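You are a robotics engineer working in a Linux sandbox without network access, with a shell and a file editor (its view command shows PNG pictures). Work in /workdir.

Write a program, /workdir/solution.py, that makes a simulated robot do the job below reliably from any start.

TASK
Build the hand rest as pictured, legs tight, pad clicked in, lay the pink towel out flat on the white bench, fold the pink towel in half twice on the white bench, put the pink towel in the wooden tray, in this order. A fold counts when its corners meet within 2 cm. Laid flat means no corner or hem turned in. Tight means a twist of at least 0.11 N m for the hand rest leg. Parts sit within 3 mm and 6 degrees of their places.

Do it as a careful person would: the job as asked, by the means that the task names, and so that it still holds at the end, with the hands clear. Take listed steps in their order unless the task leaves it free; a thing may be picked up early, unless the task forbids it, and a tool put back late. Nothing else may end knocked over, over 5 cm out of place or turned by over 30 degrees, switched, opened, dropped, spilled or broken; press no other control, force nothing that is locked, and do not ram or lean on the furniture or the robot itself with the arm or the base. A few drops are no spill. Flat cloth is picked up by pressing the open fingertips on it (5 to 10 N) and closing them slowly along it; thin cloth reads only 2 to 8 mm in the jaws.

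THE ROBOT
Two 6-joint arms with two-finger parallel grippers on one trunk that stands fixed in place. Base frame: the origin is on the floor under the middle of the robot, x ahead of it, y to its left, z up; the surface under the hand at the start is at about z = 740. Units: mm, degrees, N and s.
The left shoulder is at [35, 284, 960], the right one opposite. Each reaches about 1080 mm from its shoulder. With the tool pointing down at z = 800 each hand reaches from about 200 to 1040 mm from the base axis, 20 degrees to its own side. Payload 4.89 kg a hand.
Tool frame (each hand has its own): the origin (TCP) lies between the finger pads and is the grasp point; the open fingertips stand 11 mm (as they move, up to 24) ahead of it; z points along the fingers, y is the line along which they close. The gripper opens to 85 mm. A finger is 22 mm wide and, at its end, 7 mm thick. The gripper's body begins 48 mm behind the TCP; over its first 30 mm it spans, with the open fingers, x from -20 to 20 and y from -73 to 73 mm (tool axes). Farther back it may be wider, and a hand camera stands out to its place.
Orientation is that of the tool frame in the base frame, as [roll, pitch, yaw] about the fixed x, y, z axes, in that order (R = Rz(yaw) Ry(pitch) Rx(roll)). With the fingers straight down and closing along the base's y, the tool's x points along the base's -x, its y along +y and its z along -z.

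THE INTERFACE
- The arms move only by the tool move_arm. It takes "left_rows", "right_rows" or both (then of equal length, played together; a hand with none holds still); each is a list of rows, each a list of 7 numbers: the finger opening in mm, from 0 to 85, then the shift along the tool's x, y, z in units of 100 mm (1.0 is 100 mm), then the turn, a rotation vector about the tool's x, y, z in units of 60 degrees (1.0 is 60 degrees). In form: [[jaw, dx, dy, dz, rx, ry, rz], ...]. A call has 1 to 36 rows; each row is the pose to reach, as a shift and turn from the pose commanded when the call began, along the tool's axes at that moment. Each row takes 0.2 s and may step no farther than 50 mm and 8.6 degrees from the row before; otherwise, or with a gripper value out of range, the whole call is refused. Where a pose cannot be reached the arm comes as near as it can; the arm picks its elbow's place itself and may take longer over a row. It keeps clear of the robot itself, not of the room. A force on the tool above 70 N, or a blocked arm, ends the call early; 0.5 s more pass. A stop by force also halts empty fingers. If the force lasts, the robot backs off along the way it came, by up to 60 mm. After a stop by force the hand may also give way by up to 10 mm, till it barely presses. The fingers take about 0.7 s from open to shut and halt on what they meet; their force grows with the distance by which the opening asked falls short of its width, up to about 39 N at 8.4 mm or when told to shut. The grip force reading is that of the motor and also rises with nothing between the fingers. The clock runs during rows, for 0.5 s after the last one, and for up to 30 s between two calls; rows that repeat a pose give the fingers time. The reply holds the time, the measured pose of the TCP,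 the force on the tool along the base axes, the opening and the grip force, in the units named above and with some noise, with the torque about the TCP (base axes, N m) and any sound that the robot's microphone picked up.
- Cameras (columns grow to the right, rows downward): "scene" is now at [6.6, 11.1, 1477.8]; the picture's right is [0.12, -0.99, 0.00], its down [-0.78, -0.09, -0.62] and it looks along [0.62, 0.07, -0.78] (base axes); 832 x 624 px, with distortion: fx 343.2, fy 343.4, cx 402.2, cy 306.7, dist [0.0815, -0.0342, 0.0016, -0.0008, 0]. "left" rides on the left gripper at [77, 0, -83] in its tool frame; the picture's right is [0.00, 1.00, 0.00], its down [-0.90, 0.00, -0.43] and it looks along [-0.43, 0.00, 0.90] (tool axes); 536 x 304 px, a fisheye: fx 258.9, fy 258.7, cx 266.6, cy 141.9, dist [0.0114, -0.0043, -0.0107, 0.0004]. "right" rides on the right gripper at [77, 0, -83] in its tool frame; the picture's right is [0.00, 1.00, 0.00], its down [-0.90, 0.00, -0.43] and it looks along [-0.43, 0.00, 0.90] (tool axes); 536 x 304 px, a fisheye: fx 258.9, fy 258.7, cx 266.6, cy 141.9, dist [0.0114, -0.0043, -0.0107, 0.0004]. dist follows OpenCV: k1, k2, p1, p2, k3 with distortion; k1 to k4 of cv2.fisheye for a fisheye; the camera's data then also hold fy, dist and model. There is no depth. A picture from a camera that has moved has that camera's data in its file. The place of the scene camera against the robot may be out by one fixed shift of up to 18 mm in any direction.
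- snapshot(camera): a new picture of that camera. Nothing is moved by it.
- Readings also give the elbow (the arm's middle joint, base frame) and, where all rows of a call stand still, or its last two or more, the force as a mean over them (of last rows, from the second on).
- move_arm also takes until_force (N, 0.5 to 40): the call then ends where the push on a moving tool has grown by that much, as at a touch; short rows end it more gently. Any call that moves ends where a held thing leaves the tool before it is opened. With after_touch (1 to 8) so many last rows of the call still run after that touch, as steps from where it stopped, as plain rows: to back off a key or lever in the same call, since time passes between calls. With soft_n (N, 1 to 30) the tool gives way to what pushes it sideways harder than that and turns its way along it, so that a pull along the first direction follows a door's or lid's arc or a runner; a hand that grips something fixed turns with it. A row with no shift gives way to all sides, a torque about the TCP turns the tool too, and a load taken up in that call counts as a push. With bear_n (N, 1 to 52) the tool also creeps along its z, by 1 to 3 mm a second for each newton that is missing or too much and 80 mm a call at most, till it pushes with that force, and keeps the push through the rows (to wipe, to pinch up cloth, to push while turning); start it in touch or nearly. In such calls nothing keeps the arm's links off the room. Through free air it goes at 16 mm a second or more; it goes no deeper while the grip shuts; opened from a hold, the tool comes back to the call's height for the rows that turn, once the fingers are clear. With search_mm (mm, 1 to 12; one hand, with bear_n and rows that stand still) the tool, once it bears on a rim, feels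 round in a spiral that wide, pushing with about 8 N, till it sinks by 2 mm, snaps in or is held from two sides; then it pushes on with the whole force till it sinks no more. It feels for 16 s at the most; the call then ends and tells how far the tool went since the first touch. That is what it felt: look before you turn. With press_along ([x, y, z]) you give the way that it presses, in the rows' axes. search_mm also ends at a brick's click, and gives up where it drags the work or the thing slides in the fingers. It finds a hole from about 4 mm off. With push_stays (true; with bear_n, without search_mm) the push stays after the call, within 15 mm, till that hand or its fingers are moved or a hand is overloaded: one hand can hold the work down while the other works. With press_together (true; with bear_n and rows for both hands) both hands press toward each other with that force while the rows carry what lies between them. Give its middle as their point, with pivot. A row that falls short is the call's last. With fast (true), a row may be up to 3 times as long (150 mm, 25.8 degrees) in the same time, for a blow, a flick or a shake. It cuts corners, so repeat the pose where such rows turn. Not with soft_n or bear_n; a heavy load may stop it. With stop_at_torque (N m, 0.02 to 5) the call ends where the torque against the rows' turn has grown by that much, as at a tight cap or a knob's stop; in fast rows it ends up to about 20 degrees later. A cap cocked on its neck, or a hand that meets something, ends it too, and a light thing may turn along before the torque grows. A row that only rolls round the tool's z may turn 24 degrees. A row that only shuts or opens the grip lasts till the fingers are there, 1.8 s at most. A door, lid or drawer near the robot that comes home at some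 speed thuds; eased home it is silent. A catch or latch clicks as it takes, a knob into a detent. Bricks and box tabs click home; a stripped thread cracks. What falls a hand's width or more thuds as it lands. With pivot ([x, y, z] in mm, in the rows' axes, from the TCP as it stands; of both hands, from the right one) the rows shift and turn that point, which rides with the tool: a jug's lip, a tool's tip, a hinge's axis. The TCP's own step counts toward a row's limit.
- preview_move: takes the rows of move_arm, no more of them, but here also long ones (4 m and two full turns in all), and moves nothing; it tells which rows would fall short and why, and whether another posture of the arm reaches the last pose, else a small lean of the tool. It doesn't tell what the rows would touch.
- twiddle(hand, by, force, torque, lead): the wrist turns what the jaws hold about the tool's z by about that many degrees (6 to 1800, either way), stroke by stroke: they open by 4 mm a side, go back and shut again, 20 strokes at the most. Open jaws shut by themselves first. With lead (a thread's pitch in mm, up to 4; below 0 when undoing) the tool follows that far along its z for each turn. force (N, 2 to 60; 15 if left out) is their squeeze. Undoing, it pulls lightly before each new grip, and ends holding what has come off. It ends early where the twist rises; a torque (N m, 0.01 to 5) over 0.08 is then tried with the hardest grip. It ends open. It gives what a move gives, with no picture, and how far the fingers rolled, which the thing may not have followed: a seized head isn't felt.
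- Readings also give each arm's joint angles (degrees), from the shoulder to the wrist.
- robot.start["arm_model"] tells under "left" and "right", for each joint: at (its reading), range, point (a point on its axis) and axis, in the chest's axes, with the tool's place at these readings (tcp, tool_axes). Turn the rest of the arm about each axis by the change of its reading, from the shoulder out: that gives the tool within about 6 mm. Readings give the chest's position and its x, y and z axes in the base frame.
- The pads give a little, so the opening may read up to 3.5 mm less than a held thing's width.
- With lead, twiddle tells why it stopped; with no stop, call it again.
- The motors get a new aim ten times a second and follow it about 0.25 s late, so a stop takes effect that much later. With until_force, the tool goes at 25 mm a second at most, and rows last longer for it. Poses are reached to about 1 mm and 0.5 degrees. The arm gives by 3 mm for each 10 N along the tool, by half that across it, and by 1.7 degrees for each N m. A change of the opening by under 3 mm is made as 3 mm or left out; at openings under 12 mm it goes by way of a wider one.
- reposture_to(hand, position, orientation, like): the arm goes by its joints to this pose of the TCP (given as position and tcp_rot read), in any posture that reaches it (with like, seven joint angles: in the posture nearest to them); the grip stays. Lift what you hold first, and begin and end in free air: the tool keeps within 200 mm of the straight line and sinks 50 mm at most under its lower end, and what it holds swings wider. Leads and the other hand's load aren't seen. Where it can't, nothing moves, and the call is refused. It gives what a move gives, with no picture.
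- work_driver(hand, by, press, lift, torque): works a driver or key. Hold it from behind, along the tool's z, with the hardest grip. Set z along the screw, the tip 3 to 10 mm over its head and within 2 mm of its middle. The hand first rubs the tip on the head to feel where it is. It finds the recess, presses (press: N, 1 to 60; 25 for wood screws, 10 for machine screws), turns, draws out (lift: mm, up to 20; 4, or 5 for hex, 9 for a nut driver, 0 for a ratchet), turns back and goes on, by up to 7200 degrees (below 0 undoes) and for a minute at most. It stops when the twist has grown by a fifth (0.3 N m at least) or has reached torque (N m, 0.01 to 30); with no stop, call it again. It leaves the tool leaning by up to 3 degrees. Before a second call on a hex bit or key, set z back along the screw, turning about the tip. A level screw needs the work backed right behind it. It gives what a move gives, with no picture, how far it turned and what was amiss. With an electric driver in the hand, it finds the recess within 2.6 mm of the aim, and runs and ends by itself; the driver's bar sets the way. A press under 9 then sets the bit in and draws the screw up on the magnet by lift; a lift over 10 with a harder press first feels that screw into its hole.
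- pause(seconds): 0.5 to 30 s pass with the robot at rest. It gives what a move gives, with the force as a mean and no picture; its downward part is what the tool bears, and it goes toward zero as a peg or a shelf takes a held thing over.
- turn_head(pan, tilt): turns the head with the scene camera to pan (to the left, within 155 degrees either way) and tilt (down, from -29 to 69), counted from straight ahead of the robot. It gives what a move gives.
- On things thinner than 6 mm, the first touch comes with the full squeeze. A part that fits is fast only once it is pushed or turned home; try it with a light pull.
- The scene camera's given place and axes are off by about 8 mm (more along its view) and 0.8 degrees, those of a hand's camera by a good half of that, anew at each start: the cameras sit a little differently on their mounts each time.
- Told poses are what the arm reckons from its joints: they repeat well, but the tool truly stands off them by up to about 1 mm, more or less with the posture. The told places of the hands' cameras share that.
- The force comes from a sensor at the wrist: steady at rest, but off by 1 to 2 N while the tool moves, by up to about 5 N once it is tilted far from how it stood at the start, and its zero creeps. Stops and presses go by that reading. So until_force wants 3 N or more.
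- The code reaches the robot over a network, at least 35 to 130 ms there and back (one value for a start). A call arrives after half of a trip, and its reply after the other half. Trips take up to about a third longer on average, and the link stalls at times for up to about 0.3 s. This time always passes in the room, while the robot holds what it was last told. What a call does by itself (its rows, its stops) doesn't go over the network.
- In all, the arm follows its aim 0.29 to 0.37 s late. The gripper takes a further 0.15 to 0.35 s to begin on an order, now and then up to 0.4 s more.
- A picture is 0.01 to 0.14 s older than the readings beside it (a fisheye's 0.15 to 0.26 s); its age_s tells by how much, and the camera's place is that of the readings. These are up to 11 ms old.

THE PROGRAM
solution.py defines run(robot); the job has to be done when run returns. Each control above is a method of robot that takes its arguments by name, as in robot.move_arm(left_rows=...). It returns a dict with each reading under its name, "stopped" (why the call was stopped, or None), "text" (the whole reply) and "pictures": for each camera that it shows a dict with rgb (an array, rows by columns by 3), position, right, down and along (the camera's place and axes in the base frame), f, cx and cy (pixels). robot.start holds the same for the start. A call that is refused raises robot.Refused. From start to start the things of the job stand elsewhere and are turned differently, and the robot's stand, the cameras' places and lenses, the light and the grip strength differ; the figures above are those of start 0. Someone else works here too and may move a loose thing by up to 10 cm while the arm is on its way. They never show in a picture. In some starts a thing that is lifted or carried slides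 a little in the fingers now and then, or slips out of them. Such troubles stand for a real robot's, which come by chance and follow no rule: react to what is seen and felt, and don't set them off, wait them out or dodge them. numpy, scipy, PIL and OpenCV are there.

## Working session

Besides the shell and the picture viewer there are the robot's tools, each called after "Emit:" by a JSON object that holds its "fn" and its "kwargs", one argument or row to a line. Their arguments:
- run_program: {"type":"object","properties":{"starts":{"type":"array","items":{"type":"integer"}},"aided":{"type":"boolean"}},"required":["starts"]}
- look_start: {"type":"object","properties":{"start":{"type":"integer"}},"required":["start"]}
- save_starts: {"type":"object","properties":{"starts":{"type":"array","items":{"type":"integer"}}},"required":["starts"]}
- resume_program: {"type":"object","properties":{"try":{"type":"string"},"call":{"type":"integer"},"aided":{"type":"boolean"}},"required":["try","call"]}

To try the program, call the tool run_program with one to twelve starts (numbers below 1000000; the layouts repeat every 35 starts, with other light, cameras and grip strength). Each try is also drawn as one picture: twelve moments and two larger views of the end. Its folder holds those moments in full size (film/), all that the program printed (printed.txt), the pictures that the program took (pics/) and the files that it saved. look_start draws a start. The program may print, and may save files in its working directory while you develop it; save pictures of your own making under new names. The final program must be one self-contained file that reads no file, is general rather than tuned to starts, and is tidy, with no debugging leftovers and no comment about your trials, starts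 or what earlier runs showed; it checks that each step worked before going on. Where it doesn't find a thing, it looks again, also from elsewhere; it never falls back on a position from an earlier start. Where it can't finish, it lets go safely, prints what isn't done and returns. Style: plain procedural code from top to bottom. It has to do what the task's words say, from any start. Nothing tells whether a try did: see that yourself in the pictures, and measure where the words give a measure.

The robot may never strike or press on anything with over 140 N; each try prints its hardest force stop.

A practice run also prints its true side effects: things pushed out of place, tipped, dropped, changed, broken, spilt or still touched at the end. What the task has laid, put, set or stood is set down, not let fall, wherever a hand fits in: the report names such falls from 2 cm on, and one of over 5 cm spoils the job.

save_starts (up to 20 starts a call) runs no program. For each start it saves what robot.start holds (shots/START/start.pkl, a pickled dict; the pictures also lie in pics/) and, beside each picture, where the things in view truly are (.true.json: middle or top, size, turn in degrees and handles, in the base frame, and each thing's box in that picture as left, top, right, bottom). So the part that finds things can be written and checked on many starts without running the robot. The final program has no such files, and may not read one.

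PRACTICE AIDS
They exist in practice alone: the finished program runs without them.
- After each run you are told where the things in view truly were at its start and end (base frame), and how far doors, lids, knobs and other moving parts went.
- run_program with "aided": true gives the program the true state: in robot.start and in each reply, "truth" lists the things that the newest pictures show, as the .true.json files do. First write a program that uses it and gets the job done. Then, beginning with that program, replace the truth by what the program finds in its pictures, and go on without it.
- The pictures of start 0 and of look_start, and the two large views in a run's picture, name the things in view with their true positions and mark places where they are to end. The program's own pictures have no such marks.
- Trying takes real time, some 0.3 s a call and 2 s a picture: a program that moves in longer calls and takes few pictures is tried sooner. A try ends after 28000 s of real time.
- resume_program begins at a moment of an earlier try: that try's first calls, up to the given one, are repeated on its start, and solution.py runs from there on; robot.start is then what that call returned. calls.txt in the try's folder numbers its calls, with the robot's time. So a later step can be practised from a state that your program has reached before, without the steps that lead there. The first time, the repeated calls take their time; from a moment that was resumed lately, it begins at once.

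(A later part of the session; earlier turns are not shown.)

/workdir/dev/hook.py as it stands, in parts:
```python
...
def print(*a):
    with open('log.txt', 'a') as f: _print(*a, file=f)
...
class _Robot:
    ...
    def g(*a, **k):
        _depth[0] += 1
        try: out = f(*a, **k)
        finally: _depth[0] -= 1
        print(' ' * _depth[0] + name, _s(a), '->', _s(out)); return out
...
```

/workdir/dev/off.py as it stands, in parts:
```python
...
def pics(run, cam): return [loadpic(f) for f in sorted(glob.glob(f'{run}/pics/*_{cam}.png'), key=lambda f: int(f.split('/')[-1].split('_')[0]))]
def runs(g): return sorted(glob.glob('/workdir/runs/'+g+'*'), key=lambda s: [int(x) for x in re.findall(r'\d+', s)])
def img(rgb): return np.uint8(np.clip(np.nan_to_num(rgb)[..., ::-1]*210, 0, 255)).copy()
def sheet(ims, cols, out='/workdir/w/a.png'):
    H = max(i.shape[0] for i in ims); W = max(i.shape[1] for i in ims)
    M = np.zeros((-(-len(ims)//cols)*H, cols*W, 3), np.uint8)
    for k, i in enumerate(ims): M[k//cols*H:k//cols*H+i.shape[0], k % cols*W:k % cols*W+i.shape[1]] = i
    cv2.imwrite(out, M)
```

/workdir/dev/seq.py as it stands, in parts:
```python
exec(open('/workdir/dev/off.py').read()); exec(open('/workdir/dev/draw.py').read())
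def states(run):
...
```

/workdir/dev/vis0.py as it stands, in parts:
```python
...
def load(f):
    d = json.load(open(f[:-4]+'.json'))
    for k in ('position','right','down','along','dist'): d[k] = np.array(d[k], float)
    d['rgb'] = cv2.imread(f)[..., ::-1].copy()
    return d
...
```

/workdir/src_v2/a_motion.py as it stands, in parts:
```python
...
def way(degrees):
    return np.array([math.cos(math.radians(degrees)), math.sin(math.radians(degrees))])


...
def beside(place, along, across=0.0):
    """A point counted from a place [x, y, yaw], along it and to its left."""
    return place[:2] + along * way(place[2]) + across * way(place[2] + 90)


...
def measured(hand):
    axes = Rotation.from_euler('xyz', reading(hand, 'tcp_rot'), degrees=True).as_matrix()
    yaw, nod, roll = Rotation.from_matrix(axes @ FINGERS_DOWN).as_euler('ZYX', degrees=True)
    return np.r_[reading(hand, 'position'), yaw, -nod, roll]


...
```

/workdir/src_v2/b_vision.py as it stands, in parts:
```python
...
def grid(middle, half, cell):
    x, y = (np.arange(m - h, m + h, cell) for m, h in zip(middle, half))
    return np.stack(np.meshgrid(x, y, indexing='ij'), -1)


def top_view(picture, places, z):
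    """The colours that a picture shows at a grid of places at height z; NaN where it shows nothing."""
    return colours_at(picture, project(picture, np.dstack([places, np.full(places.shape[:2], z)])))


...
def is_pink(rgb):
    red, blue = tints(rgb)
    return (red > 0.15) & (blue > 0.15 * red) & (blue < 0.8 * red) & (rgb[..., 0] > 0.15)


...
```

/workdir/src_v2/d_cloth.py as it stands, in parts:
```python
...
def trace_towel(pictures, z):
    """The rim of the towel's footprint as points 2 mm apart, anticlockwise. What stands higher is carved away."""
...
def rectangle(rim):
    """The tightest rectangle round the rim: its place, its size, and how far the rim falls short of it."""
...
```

View /workdir/w/m.png

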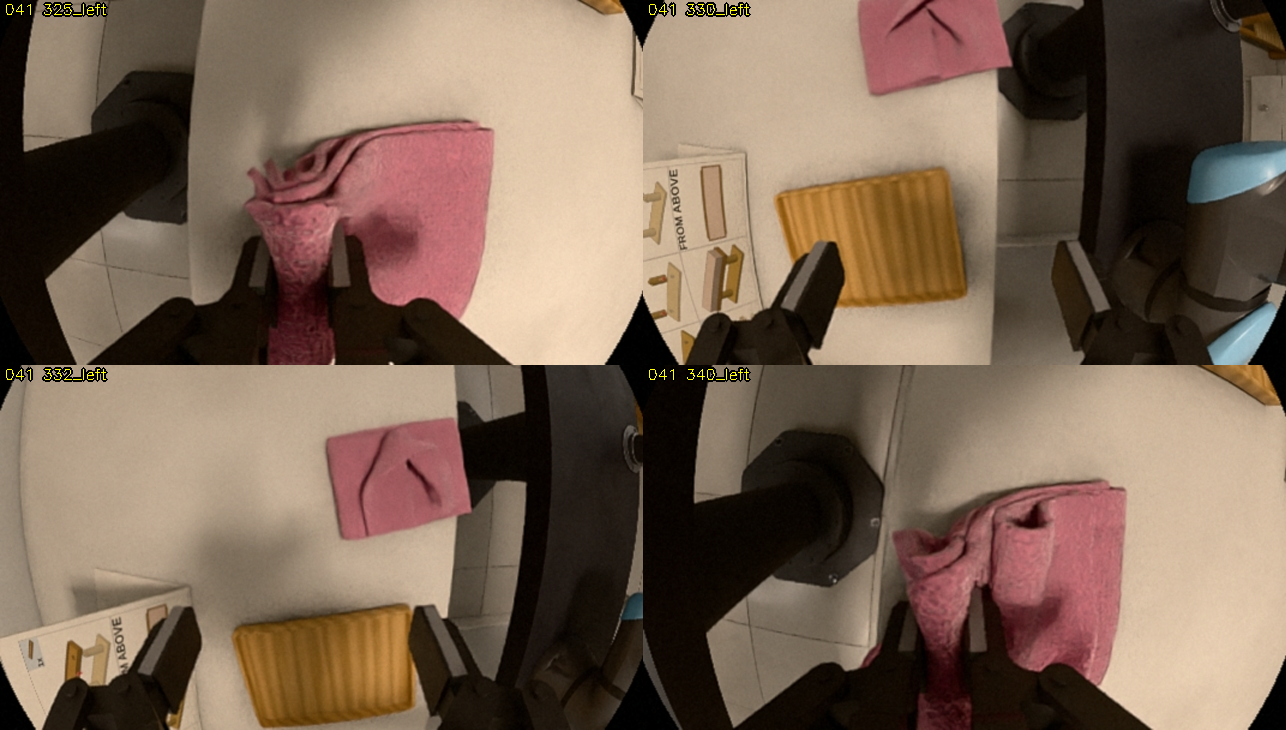

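```bash
cd /workdir && cat dev/off.py; cat dev/ed.py; diff src/d_cloth.py src_v1/d_cloth.py; sed -n '100,125p' src_v1/e_fold.py; cat dev/r3.py | head -40
```

```text
import glob, json, re, sys, time
for f in sorted(glob.glob('/workdir/src/[a-y]_*.py')): exec(compile(open(f).read(), f, 'exec'))
np.set_printoptions(precision=2, suppress=True, linewidth=200)
state['cast'] = {c: np.zeros(3) for c in (*HANDS, 'scene')}; state['opening'] = {h: 85 for h in HANDS}
def reset(): state['mount'] = {c: np.zeros(9) for c in (*HANDS, 'scene')}
reset()
def loadpic(f):
    d = json.load(open(f[:-4]+'.json')); d['rgb'] = cv2.imread(f)[..., ::-1].copy()
    return dict(develop(f[:-4].split('_')[-1], d), file=f)
def pics(run, cam): return [loadpic(f) for f in sorted(glob.glob(f'{run}/pics/*_{cam}.png'), key=lambda f: int(f.split('/')[-1].split('_')[0]))]
def runs(g): return sorted(glob.glob('/workdir/runs/'+g+'*'), key=lambda s: [int(x) for x in re.findall(r'\d+', s)])
def img(rgb): return np.uint8(np.clip(np.nan_to_num(rgb)[..., ::-1]*210, 0, 255)).copy()
def sheet(ims, cols, out='/workdir/w/a.png'):
    H = max(i.shape[0] for i in ims); W = max(i.shape[1] for i in ims)
    M = np.zeros((-(-len(ims)//cols)*H, cols*W, 3), np.uint8)
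    for k, i in enumerate(ims): M[k//cols*H:k//cols*H+i.shape[0], k % cols*W:k % cols*W+i.shape[1]] = i
    cv2.imwrite(out, M)
import os; os.chdir('/workdir')
def sub(f,a,b):
    s=open(f).read(); assert s.count(a)==1,(f,a,s.count(a)); open(f,'w').write(s.replace(a,b))
def between(f,a,b,new):
    s=open(f).read(); i=s.index(a); j=s.index(b,i) if b else len(s); open(f,'w').write(s[:i]+new+s[j:])
A,B,C,D,F,Z=['src/'+x for x in ('a_motion.py','b_vision.py','c_rest.py','d_cloth.py','e_fold.py','z_run.py')]
151,156c151,153
< def pinch(poses, rim, opening=40, from_outside=False):
<     """Presses the open fingertips on the cloth, closes them slowly and lifts; gives the hands that have cloth.
< 
<     From outside, the hand moves so that its inner finger stands still and the rest of the towel stays as it is.
<     """
<     hover = {hand: shifted(p, [0, 0, 35]) for hand, p in poses.items()}
---
> def pinch(poses, rim, opening=40):
>     """Presses the open fingertips on the cloth, closes them slowly and lifts; gives the hands that have cloth."""
>     hover = {hand: shifted(p, [0, 0, 30]) for hand, p in poses.items()}
160,165c157
<     tracks, step = {}, 5 if from_outside else 10
<     for hand, p in poses.items():
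<         inward = way(p[3] + 90) * np.sign((rim.mean(0) - p[:2]) @ way(p[3] + 90)) * from_outside
<         tracks[hand] = [(shifted(aim(hand), inward * (opening - max(jaw, 14)) / 2), jaw)
<                         for jaw in (opening, opening, *range(opening, 14, -step), 0)]
<     play(tracks, bear_n=6)
---
>     fingers(poses, [opening] * 3 + list(range(opening - 10, 14, -10)) + [0], bear_n=6)
261a254
>     """Looks for the tray from where the left hand is, then from other places."""
263,264c256,257
<     return first_found((spot_tray(look('left', lane(150, across), 450, yaw)) for across, yaw in views),
<                        'the tray is not in sight')
---
>     pictures = (look('left', lane(150, view[0]), 450, view[1]) if view else photo('left') for view in (None, *views))
>     return first_found(map(spot_tray, pictures), 'the tray is not in sight')
    """Each look at the towel decides the next move. A fold that has come out badly is spread out and made anew."""
    tried, expected = [], 0
    for _ in range(30):
        rim = find_towel(state['tray'][:2] if distance(aim('left'), state['tray']) < 80 and expected > 2 else lane(170))
        folds = folds_in(rim)
        if expected > 2 and folds == 2 and outside_block(rim, state['tray'], TRAY).max() < 0:
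            state['done'] = len(STEPS)
            return
        if folds is None or folds > expected or not in_lane(rim):
            state['done'], expected = 1, 0
            spread_out(rim, tried)
        else:
            state['done'], expected = 2 + folds // 2, folds + 1
            (fold_lengthwise, fold_across, put_in_tray)[folds](rim)
            step_aside(HANDS if folds < 2 else [])
    raise RuntimeError('the towel does not come right')
_fi = folds_in; _t0 = _time.time(); _LIMIT = [65]
def folds_in(rim):
    f = _fi(rim); t = _json.loads(open('towel.jsonl').readlines()[-1])[1]; C = np.array(t['own_corners'])
    place, size, short = rectangle.__wrapped__(rim); D = np.linalg.norm(C[:, None, :2] - C[:, :2], axis=2)
    msg = f'RESULT f={f} {size[0]:.0f}x{size[1]:.0f} s{short:.0f} open{t["lies_open"]} top{t["top_z"]:.0f}'
    last = state.get('last')
    if last == 'fold_lengthwise':
        o = np.lexsort((C[:, 2], C[:, 0] > C[:, 0].mean())); state['order'] = o[[0, 1, 3, 2]]; msg += f' FOLD1 {_s(C[o[1]]-C[o[0]])} {_s(C[o[3]]-C[o[2]])}'.replace('.0', '')
        if f == 1: msg += ' vis ' + _s(np.round(square_corners(rim)[[3, 2]] - [C[o[:2], :2].mean(0), C[o[2:], :2].mean(0)])).replace('.0', ''); state['near0'] = C[o[0], :2]
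    elif last in ('fold_across', 'put_in_tray'):
        a = place[2]; R = np.array([[*way(a), 0], [*way(a+90), 0], [0, 0, 1]]); K = C[state['order']]
        msg += f' {last[-4:].upper()} spread {D.max():.0f} ' + _json.dumps(((K - K[0]) @ R.T)[1:].round().astype(int).tolist()).replace(' ', '')
        tr = state['tray']
        msg += (f' off {_s(np.round(R[:2, :2] @ (place - tr)[:2]))} {wrap(a - tr[2], 180):.0f}' if last == 'put_in_tray' else f' slid {_s(K[0, :2] - state.get("near0", 0))}').replace('.0', '')
    if last != 'spread_out' and last or f is not None: print(msg)
    if last in ('fold_across', 'put_in_tray') and SIDE: SIDE(rim)
    return f
def _mark(name):
    f = globals()[name]
    def g(*a):
        if _time.time() - _t0 > 60 * _LIMIT[0] and name == 'spread_out': raise RuntimeError('dev time limit')
        state['last'] = name; return f(*a)
    globals()[name] = g
for _name in ('spread_out', 'fold_lengthwise', 'fold_across', 'put_in_tray'): _mark(_name)
def SIDE(rim):
    place = rectangle.__wrapped__(rim)[0]
    look('left', place[:2] - 70 * way(place[2]) + 40 * way(place[2] + 90), 170, place[2] - 90 * (state['last'] == 'put_in_tray'), 20 * (state['last'] != 'put_in_tray'))
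_gu = give_up
def give_up(t): print('RESULT GIVEUP', _tb.format_exc()[-600:]); _print('GIVEUP', t); _gu(t)
_run = run
def run(robot):
    variant(robot)
    _run(_Robot(robot))
```

```bash
cd /workdir && cat > /tmp/a.py <<'E'
exec(open('/workdir/dev/off.py').read())
import pickle
out=[]
for r in runs('026')+runs('029')+runs('035')+runs('041'):
    try: P=pics(r,'left')
    except Exception as e: print(r,e); continue
    for i in range(len(P)-2):
        a,b,c=P[i:i+3]
        if all(abs(p['position'][2]-1166)<12 for p in (a,b,c)) and abs(a['position'][1]-c['position'][1]-220)<12 and abs(b['position'][0]-a['position'][0]-154)<12:
            tray=a['axes'][0][0]>0
            rim=trace_towel([a,b,c],749 if tray else 743)
            if rim is None: continue
            place,size,short=rectangle(rim)
            if abs(size-(193,143)).max()<22 and short<30:
                out.append(dict(run=r[-12:],tray=tray,pics=[a,b,c],rim=rim,next=P[i+3] if i+3<len(P) else None))
pickle.dump(out,open('/tmp/pk.pkl','wb')); print(len(out))
E
python3 /tmp/a.py; cat > /tmp/b.py <<'E'
exec(open('/workdir/dev/off.py').read())
import pickle
out=pickle.load(open('/tmp/pk.pkl','rb')); ims=[]
for o in out:
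    p=o['next']
    if o['tray'] or p is None or abs(p['position'][2]-916)>6: continue
    place,size,_=rectangle(o['rim']); g=grid((-60,35),(55,55),0.5); places=place[:2]+g[...,:1]*way(place[2])+g[...,1:]*way(place[2]+90)
    im=img(top_view(p,places,764)*1.3); cv2.putText(im,o['run'][:3]+o['run'][-3:],(2,210),0,.5,(255,255,255)); ims.append(im)
sheet(ims,6)
E
python3 /tmp/b.py
```

```text
100
```

View /workdir/w/a.png

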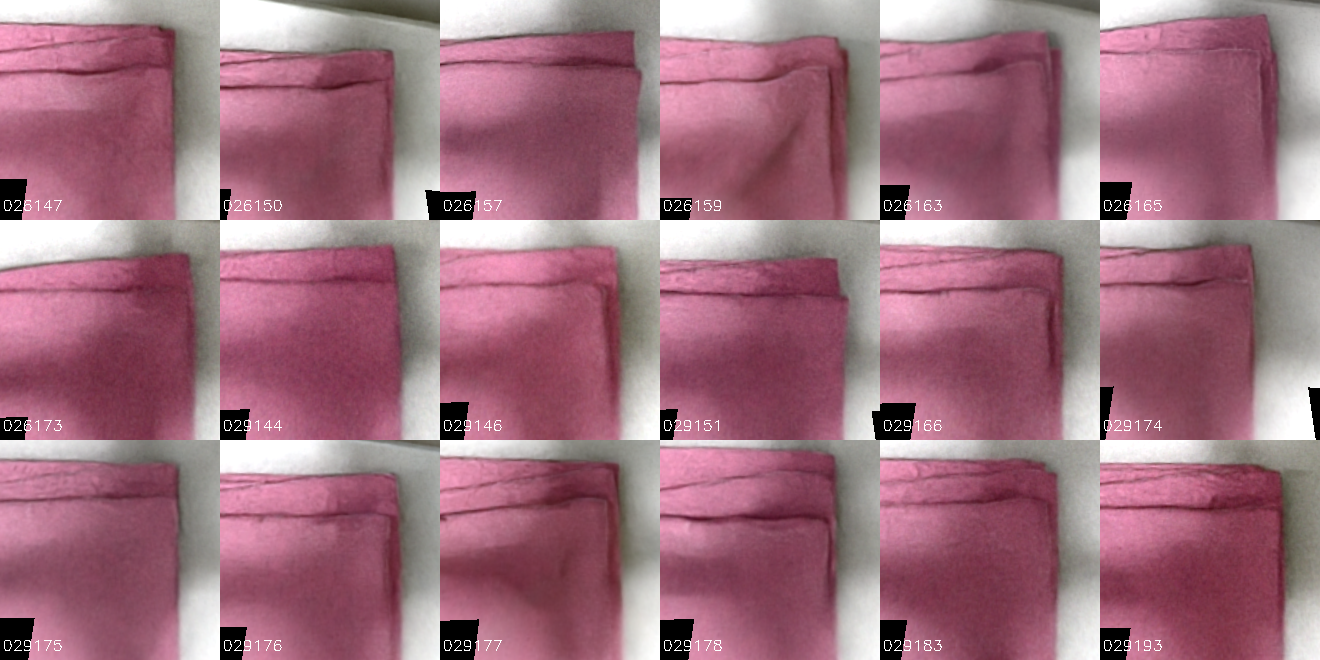

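```bash
cd /workdir && cat > /tmp/b.py <<'E'
exec(open('/workdir/dev/off.py').read())
import pickle
out=pickle.load(open('/tmp/pk.pkl','rb')); ims=[]; seen=set()
for o in out:
    p=o['next']
    if p is None or abs(p['position'][2]-916)>6 or (o['run'],o['tray']) in seen: continue
    seen.add((o['run'],o['tray']))
    line=[l for l in open(f"/workdir/runs/{o['run']}/log.txt") if ('TRAY spread' if o['tray'] else 'ROSS spread') in l and 'f=2' in l][0]
    K=np.array([[0,0,0]]+json.loads(re.search(r'\[\[.*?\]\]',line)[0])); true=K[3,0]-K[:,0].min()
    place,size,_=rectangle(o['rim']); corner=np.r_[beside(place,-size[0]/2,size[1]/2),place[2]]
    places=np.array([[beside(corner,a,b) for b in np.arange(-34,-14,.5)] for a in np.arange(-20,90,.5)])
    v=top_view(p,places,764+6*o['tray'])
    edge=np.argmax(is_pink(v).mean(1)>.5)
    s=cv2.GaussianBlur(np.log(v.sum(2)),(0,0),5,sigmaY=1.2)
    r=np.median(s[:-10]+s[10:]-2*s[5:-5],1)/2; r=np.r_[np.zeros(5),r]
    r2=np.median(np.minimum(s[:-10],s[10:])-s[5:-5],1); r2=np.r_[np.zeros(5),r2]
    pk=[(float((i-edge)/2),int(r[i]*1000)) for i in range(edge+8,len(r)-1) if r[i]>=r[i-3:i+4].max() and r[i]>.012]
    print(o['run'],int(o['tray']),'true',true,'sp',re.search(r'spread (\d+)',line)[1],'cam',np.round((p['position'][:2]-corner[:2])@way(place[2])),pk)
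    if o['tray']:
        g=grid((-60,35),(55,55),0.5); places=place[:2]+g[...,:1]*way(place[2])+g[...,1:]*way(place[2]+90)
        im=img(top_view(p,places,770)*1.3); cv2.putText(im,o['run'][:3]+o['run'][-3:],(2,210),0,.5,(255,255,255)); ims.append(im)
sheet(ims,6)
E
python3 /tmp/b.py | sort -k2,2 -s
```

```text
026_start147 0 true 15 sp 16 cam -40.0 [(6.5, 41), (21.0, 156), (32.0, 14), (43.0, 12), (46.5, 14), (62.0, 23), (74.5, 14)]
026_start150 0 true 14 sp 15 cam -34.0 [(9.0, 16), (16.0, 353), (23.5, 31), (36.5, 16), (41.5, 22), (49.0, 13), (55.0, 12), (64.0, 16)]
026_start157 0 true 18 sp 18 cam -30.0 [(7.5, 19), (15.0, 223), (27.5, 17), (33.5, 20), (40.0, 19), (49.5, 12)]
026_start159 0 true 13 sp 15 cam -30.0 [(13.5, 68), (24.5, 19), (57.0, 13)]
026_start163 0 true 16 sp 16 cam -33.0 [(13.5, 77), (19.5, 19), (38.0, 12), (58.5, 16)]
026_start165 0 true 16 sp 22 cam -32.0 [(14.5, 112), (19.0, 70), (35.0, 17), (44.0, 14), (70.0, 14)]
026_start173 0 true 14 sp 22 cam -26.0 [(6.0, 35), (15.5, 200), (24.0, 43), (30.0, 21), (39.0, 34), (69.0, 12), (79.0, 14)]
029_start144 0 true 18 sp 18 cam -32.0 [(16.5, 191), (31.0, 20), (38.5, 16), (51.5, 12), (56.5, 14), (61.0, 15), (65.5, 22), (71.5, 19), (77.0, 19), (81.5, 15), (89.0, 13)]
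029_start146 0 true 19 sp 21 cam -38.0 [(11.0, 29), (17.0, 124), (31.5, 18), (42.0, 12), (58.5, 19), (75.0, 16), (81.0, 15)]
029_start151 0 true 17 sp 18 cam -31.0 [(10.0, 25), (18.5, 146), (27.0, 17), (40.0, 16), (45.5, 18), (59.5, 12)]
029_start166 0 true 18 sp 18 cam -36.0 [(11.0, 39), (18.5, 205), (30.5, 15), (38.5, 13), (43.5, 22), (64.0, 18), (69.0, 20), (86.5, 12)]
029_start174 0 true 16 sp 16 cam -44.0 [(6.0, 22), (16.0, 63), (20.0, 53), (37.0, 16), (49.5, 13), (69.5, 12)]
029_start175 0 true 15 sp 15 cam -38.0 [(10.0, 72), (16.5, 282), (40.0, 25), (48.0, 20), (60.0, 12)]
029_start176 0 true 19 sp 20 cam -33.0 [(10.5, 16), (19.5, 162), (24.5, 14), (34.5, 22), (42.0, 13), (67.5, 14), (73.5, 13)]
029_start177 0 true 15 sp 17 cam -41.0 [(11.0, 22), (17.0, 217), (38.5, 13), (45.0, 28), (87.5, 12), (93.0, 18)]
029_start178 0 true 31 sp 31 cam -35.0 [(10.5, 138), (19.0, 14), (28.5, 14), (33.5, 354), (38.5, 18), (47.5, 17), (56.5, 21), (62.5, 12), (67.0, 12), (76.0, 16)]
029_start183 0 true 16 sp 17 cam -38.0 [(18.0, 165), (28.0, 13), (33.0, 12), (45.5, 18), (49.5, 18), (56.0, 14), (59.5, 12), (70.5, 27)]
029_start193 0 true 18 sp 18 cam -33.0 [(7.5, 17), (16.0, 74), (20.5, 159), (33.0, 22), (45.5, 24), (50.0, 22), (55.5, 17), (62.5, 20), (73.0, 22), (83.0, 17)]
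026_start147 1 true 17 sp 17 cam 26.0 [(5.0, 48), (11.5, 143), (19.5, 12), (29.5, 22), (38.5, 23), (43.5, 18), (52.0, 24), (57.0, 18), (67.5, 16)]
026_start150 1 true 11 sp 22 cam 22.0 [(8.0, 42), (11.0, 27), (17.5, 23), (26.5, 20), (34.0, 34), (51.5, 46), (56.0, 42), (71.0, 12), (83.5, 21)]
026_start157 1 true 16 sp 16 cam 25.0 [(6.0, 14), (11.0, 31), (29.5, 24), (46.5, 13), (57.5, 23), (72.0, 20), (78.5, 12)]
026_start159 1 true 18 sp 18 cam 26.0 [(8.0, 50), (12.0, 78), (21.5, 29), (30.5, 19), (34.5, 31), (40.0, 40), (45.0, 14), (48.5, 21), (55.0, 37), (59.5, 46), (63.5, 46), (70.5, 12), (81.5, 17)]
026_start163 1 true 15 sp 15 cam 27.0 [(5.0, 12), (9.5, 62), (30.5, 12), (35.0, 22), (50.0, 30), (54.0, 23), (58.5, 26), (66.0, 22)]
026_start165 1 true 15 sp 16 cam 27.0 [(4.0, 40), (10.0, 100), (30.0, 25), (39.0, 14), (53.5, 15), (58.5, 38), (62.0, 31), (66.0, 17), (72.5, 27), (79.0, 17)]
026_start173 1 true 16 sp 26 cam 20.0 [(13.0, 94), (37.0, 16), (46.0, 25), (54.5, 27), (61.5, 12), (80.0, 21), (85.0, 16)]
029_start144 1 true 12 sp 22 cam 22.0 [(11.5, 14), (18.5, 21), (25.0, 27), (33.0, 21), (36.5, 26), (40.5, 12), (45.0, 34), (50.5, 22), (55.0, 17), (58.0, 14), (70.5, 16), (81.5, 27), (85.0, 40)]
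029_start146 1 true 14 sp 20 cam 19.0 [(10.0, 97), (17.5, 61), (22.5, 22), (27.0, 12), (31.5, 18), (35.5, 13), (39.5, 34), (47.5, 64), (55.0, 18), (73.5, 27), (85.0, 18)]
029_start151 1 true 12 sp 17 cam 23.0 [(7.0, 58), (11.0, 22), (16.0, 17), (22.5, 18), (40.5, 13), (50.5, 29), (56.5, 27), (62.5, 21), (70.0, 15)]
029_start166 1 true 18 sp 22 cam 25.0 [(7.5, 14), (12.5, 23), (17.5, 23), (26.5, 12), (34.5, 15), (40.5, 35), (49.0, 17), (52.5, 13), (55.5, 15), (71.5, 12), (80.5, 12)]
029_start174 1 true 13 sp 16 cam 39.0 [(6.0, 57), (14.5, 29), (47.0, 12), (51.0, 20), (60.5, 14)]
029_start175 1 true 14 sp 14 cam 30.0 [(8.5, 95), (18.5, 38), (25.0, 25), (33.5, 16), (42.0, 22), (53.0, 12), (56.0, 17), (66.5, 35), (74.5, 19)]
029_start176 1 true 15 sp 16 cam 26.0 [(11.0, 84), (17.5, 46), (31.0, 13), (35.0, 21), (41.0, 20), (51.5, 20), (60.0, 25), (70.0, 12), (76.5, 22), (80.0, 18)]
029_start177 1 true 13 sp 13 cam 27.0 [(5.0, 40), (10.0, 124), (20.0, 14), (31.0, 15), (36.0, 32), (52.5, 13), (71.0, 27)]
029_start178 1 true 30 sp 32 cam 32.0 [(8.0, 22), (26.0, 95), (38.5, 20), (48.0, 31), (55.5, 19), (67.5, 14), (80.5, 13)]
029_start183 1 true 11 sp 18 cam 30.0 [(5.5, 14), (13.5, 16), (26.5, 18), (37.0, 12), (43.0, 20), (51.0, 26), (55.5, 28), (63.5, 18), (69.5, 15), (82.0, 17)]
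029_start193 1 true 22 sp 22 cam 24.0 [(4.5, 43), (14.0, 20), (16.0, 22), (23.0, 33), (30.5, 23), (39.5, 20), (41.5, 23), (46.5, 44), (53.5, 23), (58.5, 14), (71.0, 24), (80.0, 18)]
```

```bash
cd /workdir && cat > /tmp/b.py <<'E'
exec(open('/workdir/dev/off.py').read())
import pickle
out=pickle.load(open('/tmp/pk.pkl','rb')); ims=[]; seen=set()
for o in out:
    p=o['next']
    if o['run'][:3]=='041': p=o['pics'][1]
    elif p is None or abs(p['position'][2]-916)>6 or (o['run'],o['tray']) in seen or o['tray']: continue
    seen.add((o['run'],o['tray']))
    place,size,_=rectangle(o['rim']); corner=np.r_[beside(place,-size[0]/2,size[1]/2),place[2]]
    g=grid((65,-60),(85,45),0.5)
    v=top_view(p,beside(corner,g[...,:1],g[...,1:]),764+6*o['tray'])
    depth=np.cumsum(is_pink(v),0)*.5
    s=cv2.GaussianBlur(np.log(v.sum(2)),(0,0),4,sigmaY=2)
    r=np.nan_to_num((np.roll(s,6,0)+np.roll(s,-6,0))/2-s)
    deep=depth+0.12*g[...,1]>22
    print(o['run'],[int(1000*r[(depth+0.12*g[...,1]>d)].max()) for d in (16,18,20,22,24,26,30)],[int((r[(depth+0.12*g[...,1]>d)]>.05).sum()) for d in (16,18,20,22,24,26,30)])
    im=img(v*1.3); im[r>.05]=(0,255,0); im[(r>.05)&deep]=(255,0,0); cv2.putText(im,o['run'][:3]+o['run'][-3:],(2,330),0,.5,(255,255,255)); ims.append(im)
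sheet(ims,7)
E
python3 /tmp/b.py
```

```text
026_start147 [592, 592, 381, 269, 269, 269, 269] [1550, 1125, 805, 742, 742, 742, 742]
026_start150 [213, 213, 213, 213, 213, 213, 213] [192, 192, 192, 192, 192, 192, 192]
026_start157 [169, 169, 169, 169, 169, 169, 169] [745, 743, 743, 743, 743, 743, 743]
026_start159 [193, 193, 193, 193, 193, 193, 193] [504, 504, 504, 504, 504, 504, 504]
026_start163 [198, 198, 198, 198, 198, 198, 198] [479, 479, 479, 479, 479, 479, 441]
026_start165 [206, 206, 206, 206, 206, 206, 206] [329, 329, 326, 326, 326, 326, 326]
026_start173 [240, 240, 240, 240, 240, 240, 240] [753, 753, 753, 746, 745, 745, 745]
029_start144 [225, 225, 225, 225, 225, 225, 225] [532, 513, 513, 513, 513, 513, 513]
029_start146 [230, 230, 230, 230, 230, 230, 230] [668, 655, 655, 655, 655, 655, 655]
029_start151 [228, 207, 207, 207, 207, 207, 207] [627, 557, 557, 557, 557, 557, 557]
029_start166 [477, 221, 221, 221, 221, 221, 221] [990, 627, 610, 610, 610, 610, 610]
029_start174 [150, 150, 150, 150, 150, 150, 150] [431, 426, 399, 399, 399, 399, 399]
029_start175 [126, 126, 126, 126, 126, 126, 126] [380, 377, 377, 377, 377, 377, 377]
029_start176 [253, 219, 219, 219, 219, 219, 219] [826, 577, 538, 538, 538, 538, 538]
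029_start177 [984, 984, 984, 368, 188, 188, 188] [2104, 1655, 1249, 1090, 1083, 1083, 1083]
029_start178 [700, 700, 700, 700, 700, 700, 416] [2299, 2299, 2299, 2299, 2182, 1952, 1272]
029_start183 [311, 233, 233, 233, 233, 233, 233] [810, 532, 527, 527, 527, 527, 527]
029_start193 [465, 456, 209, 209, 209, 209, 209] [1408, 1060, 820, 812, 812, 812, 812]
041_start174 [951, 951, 951, 951, 951, 951, 951] [2077, 2077, 2077, 2077, 2077, 2077, 2077]
```

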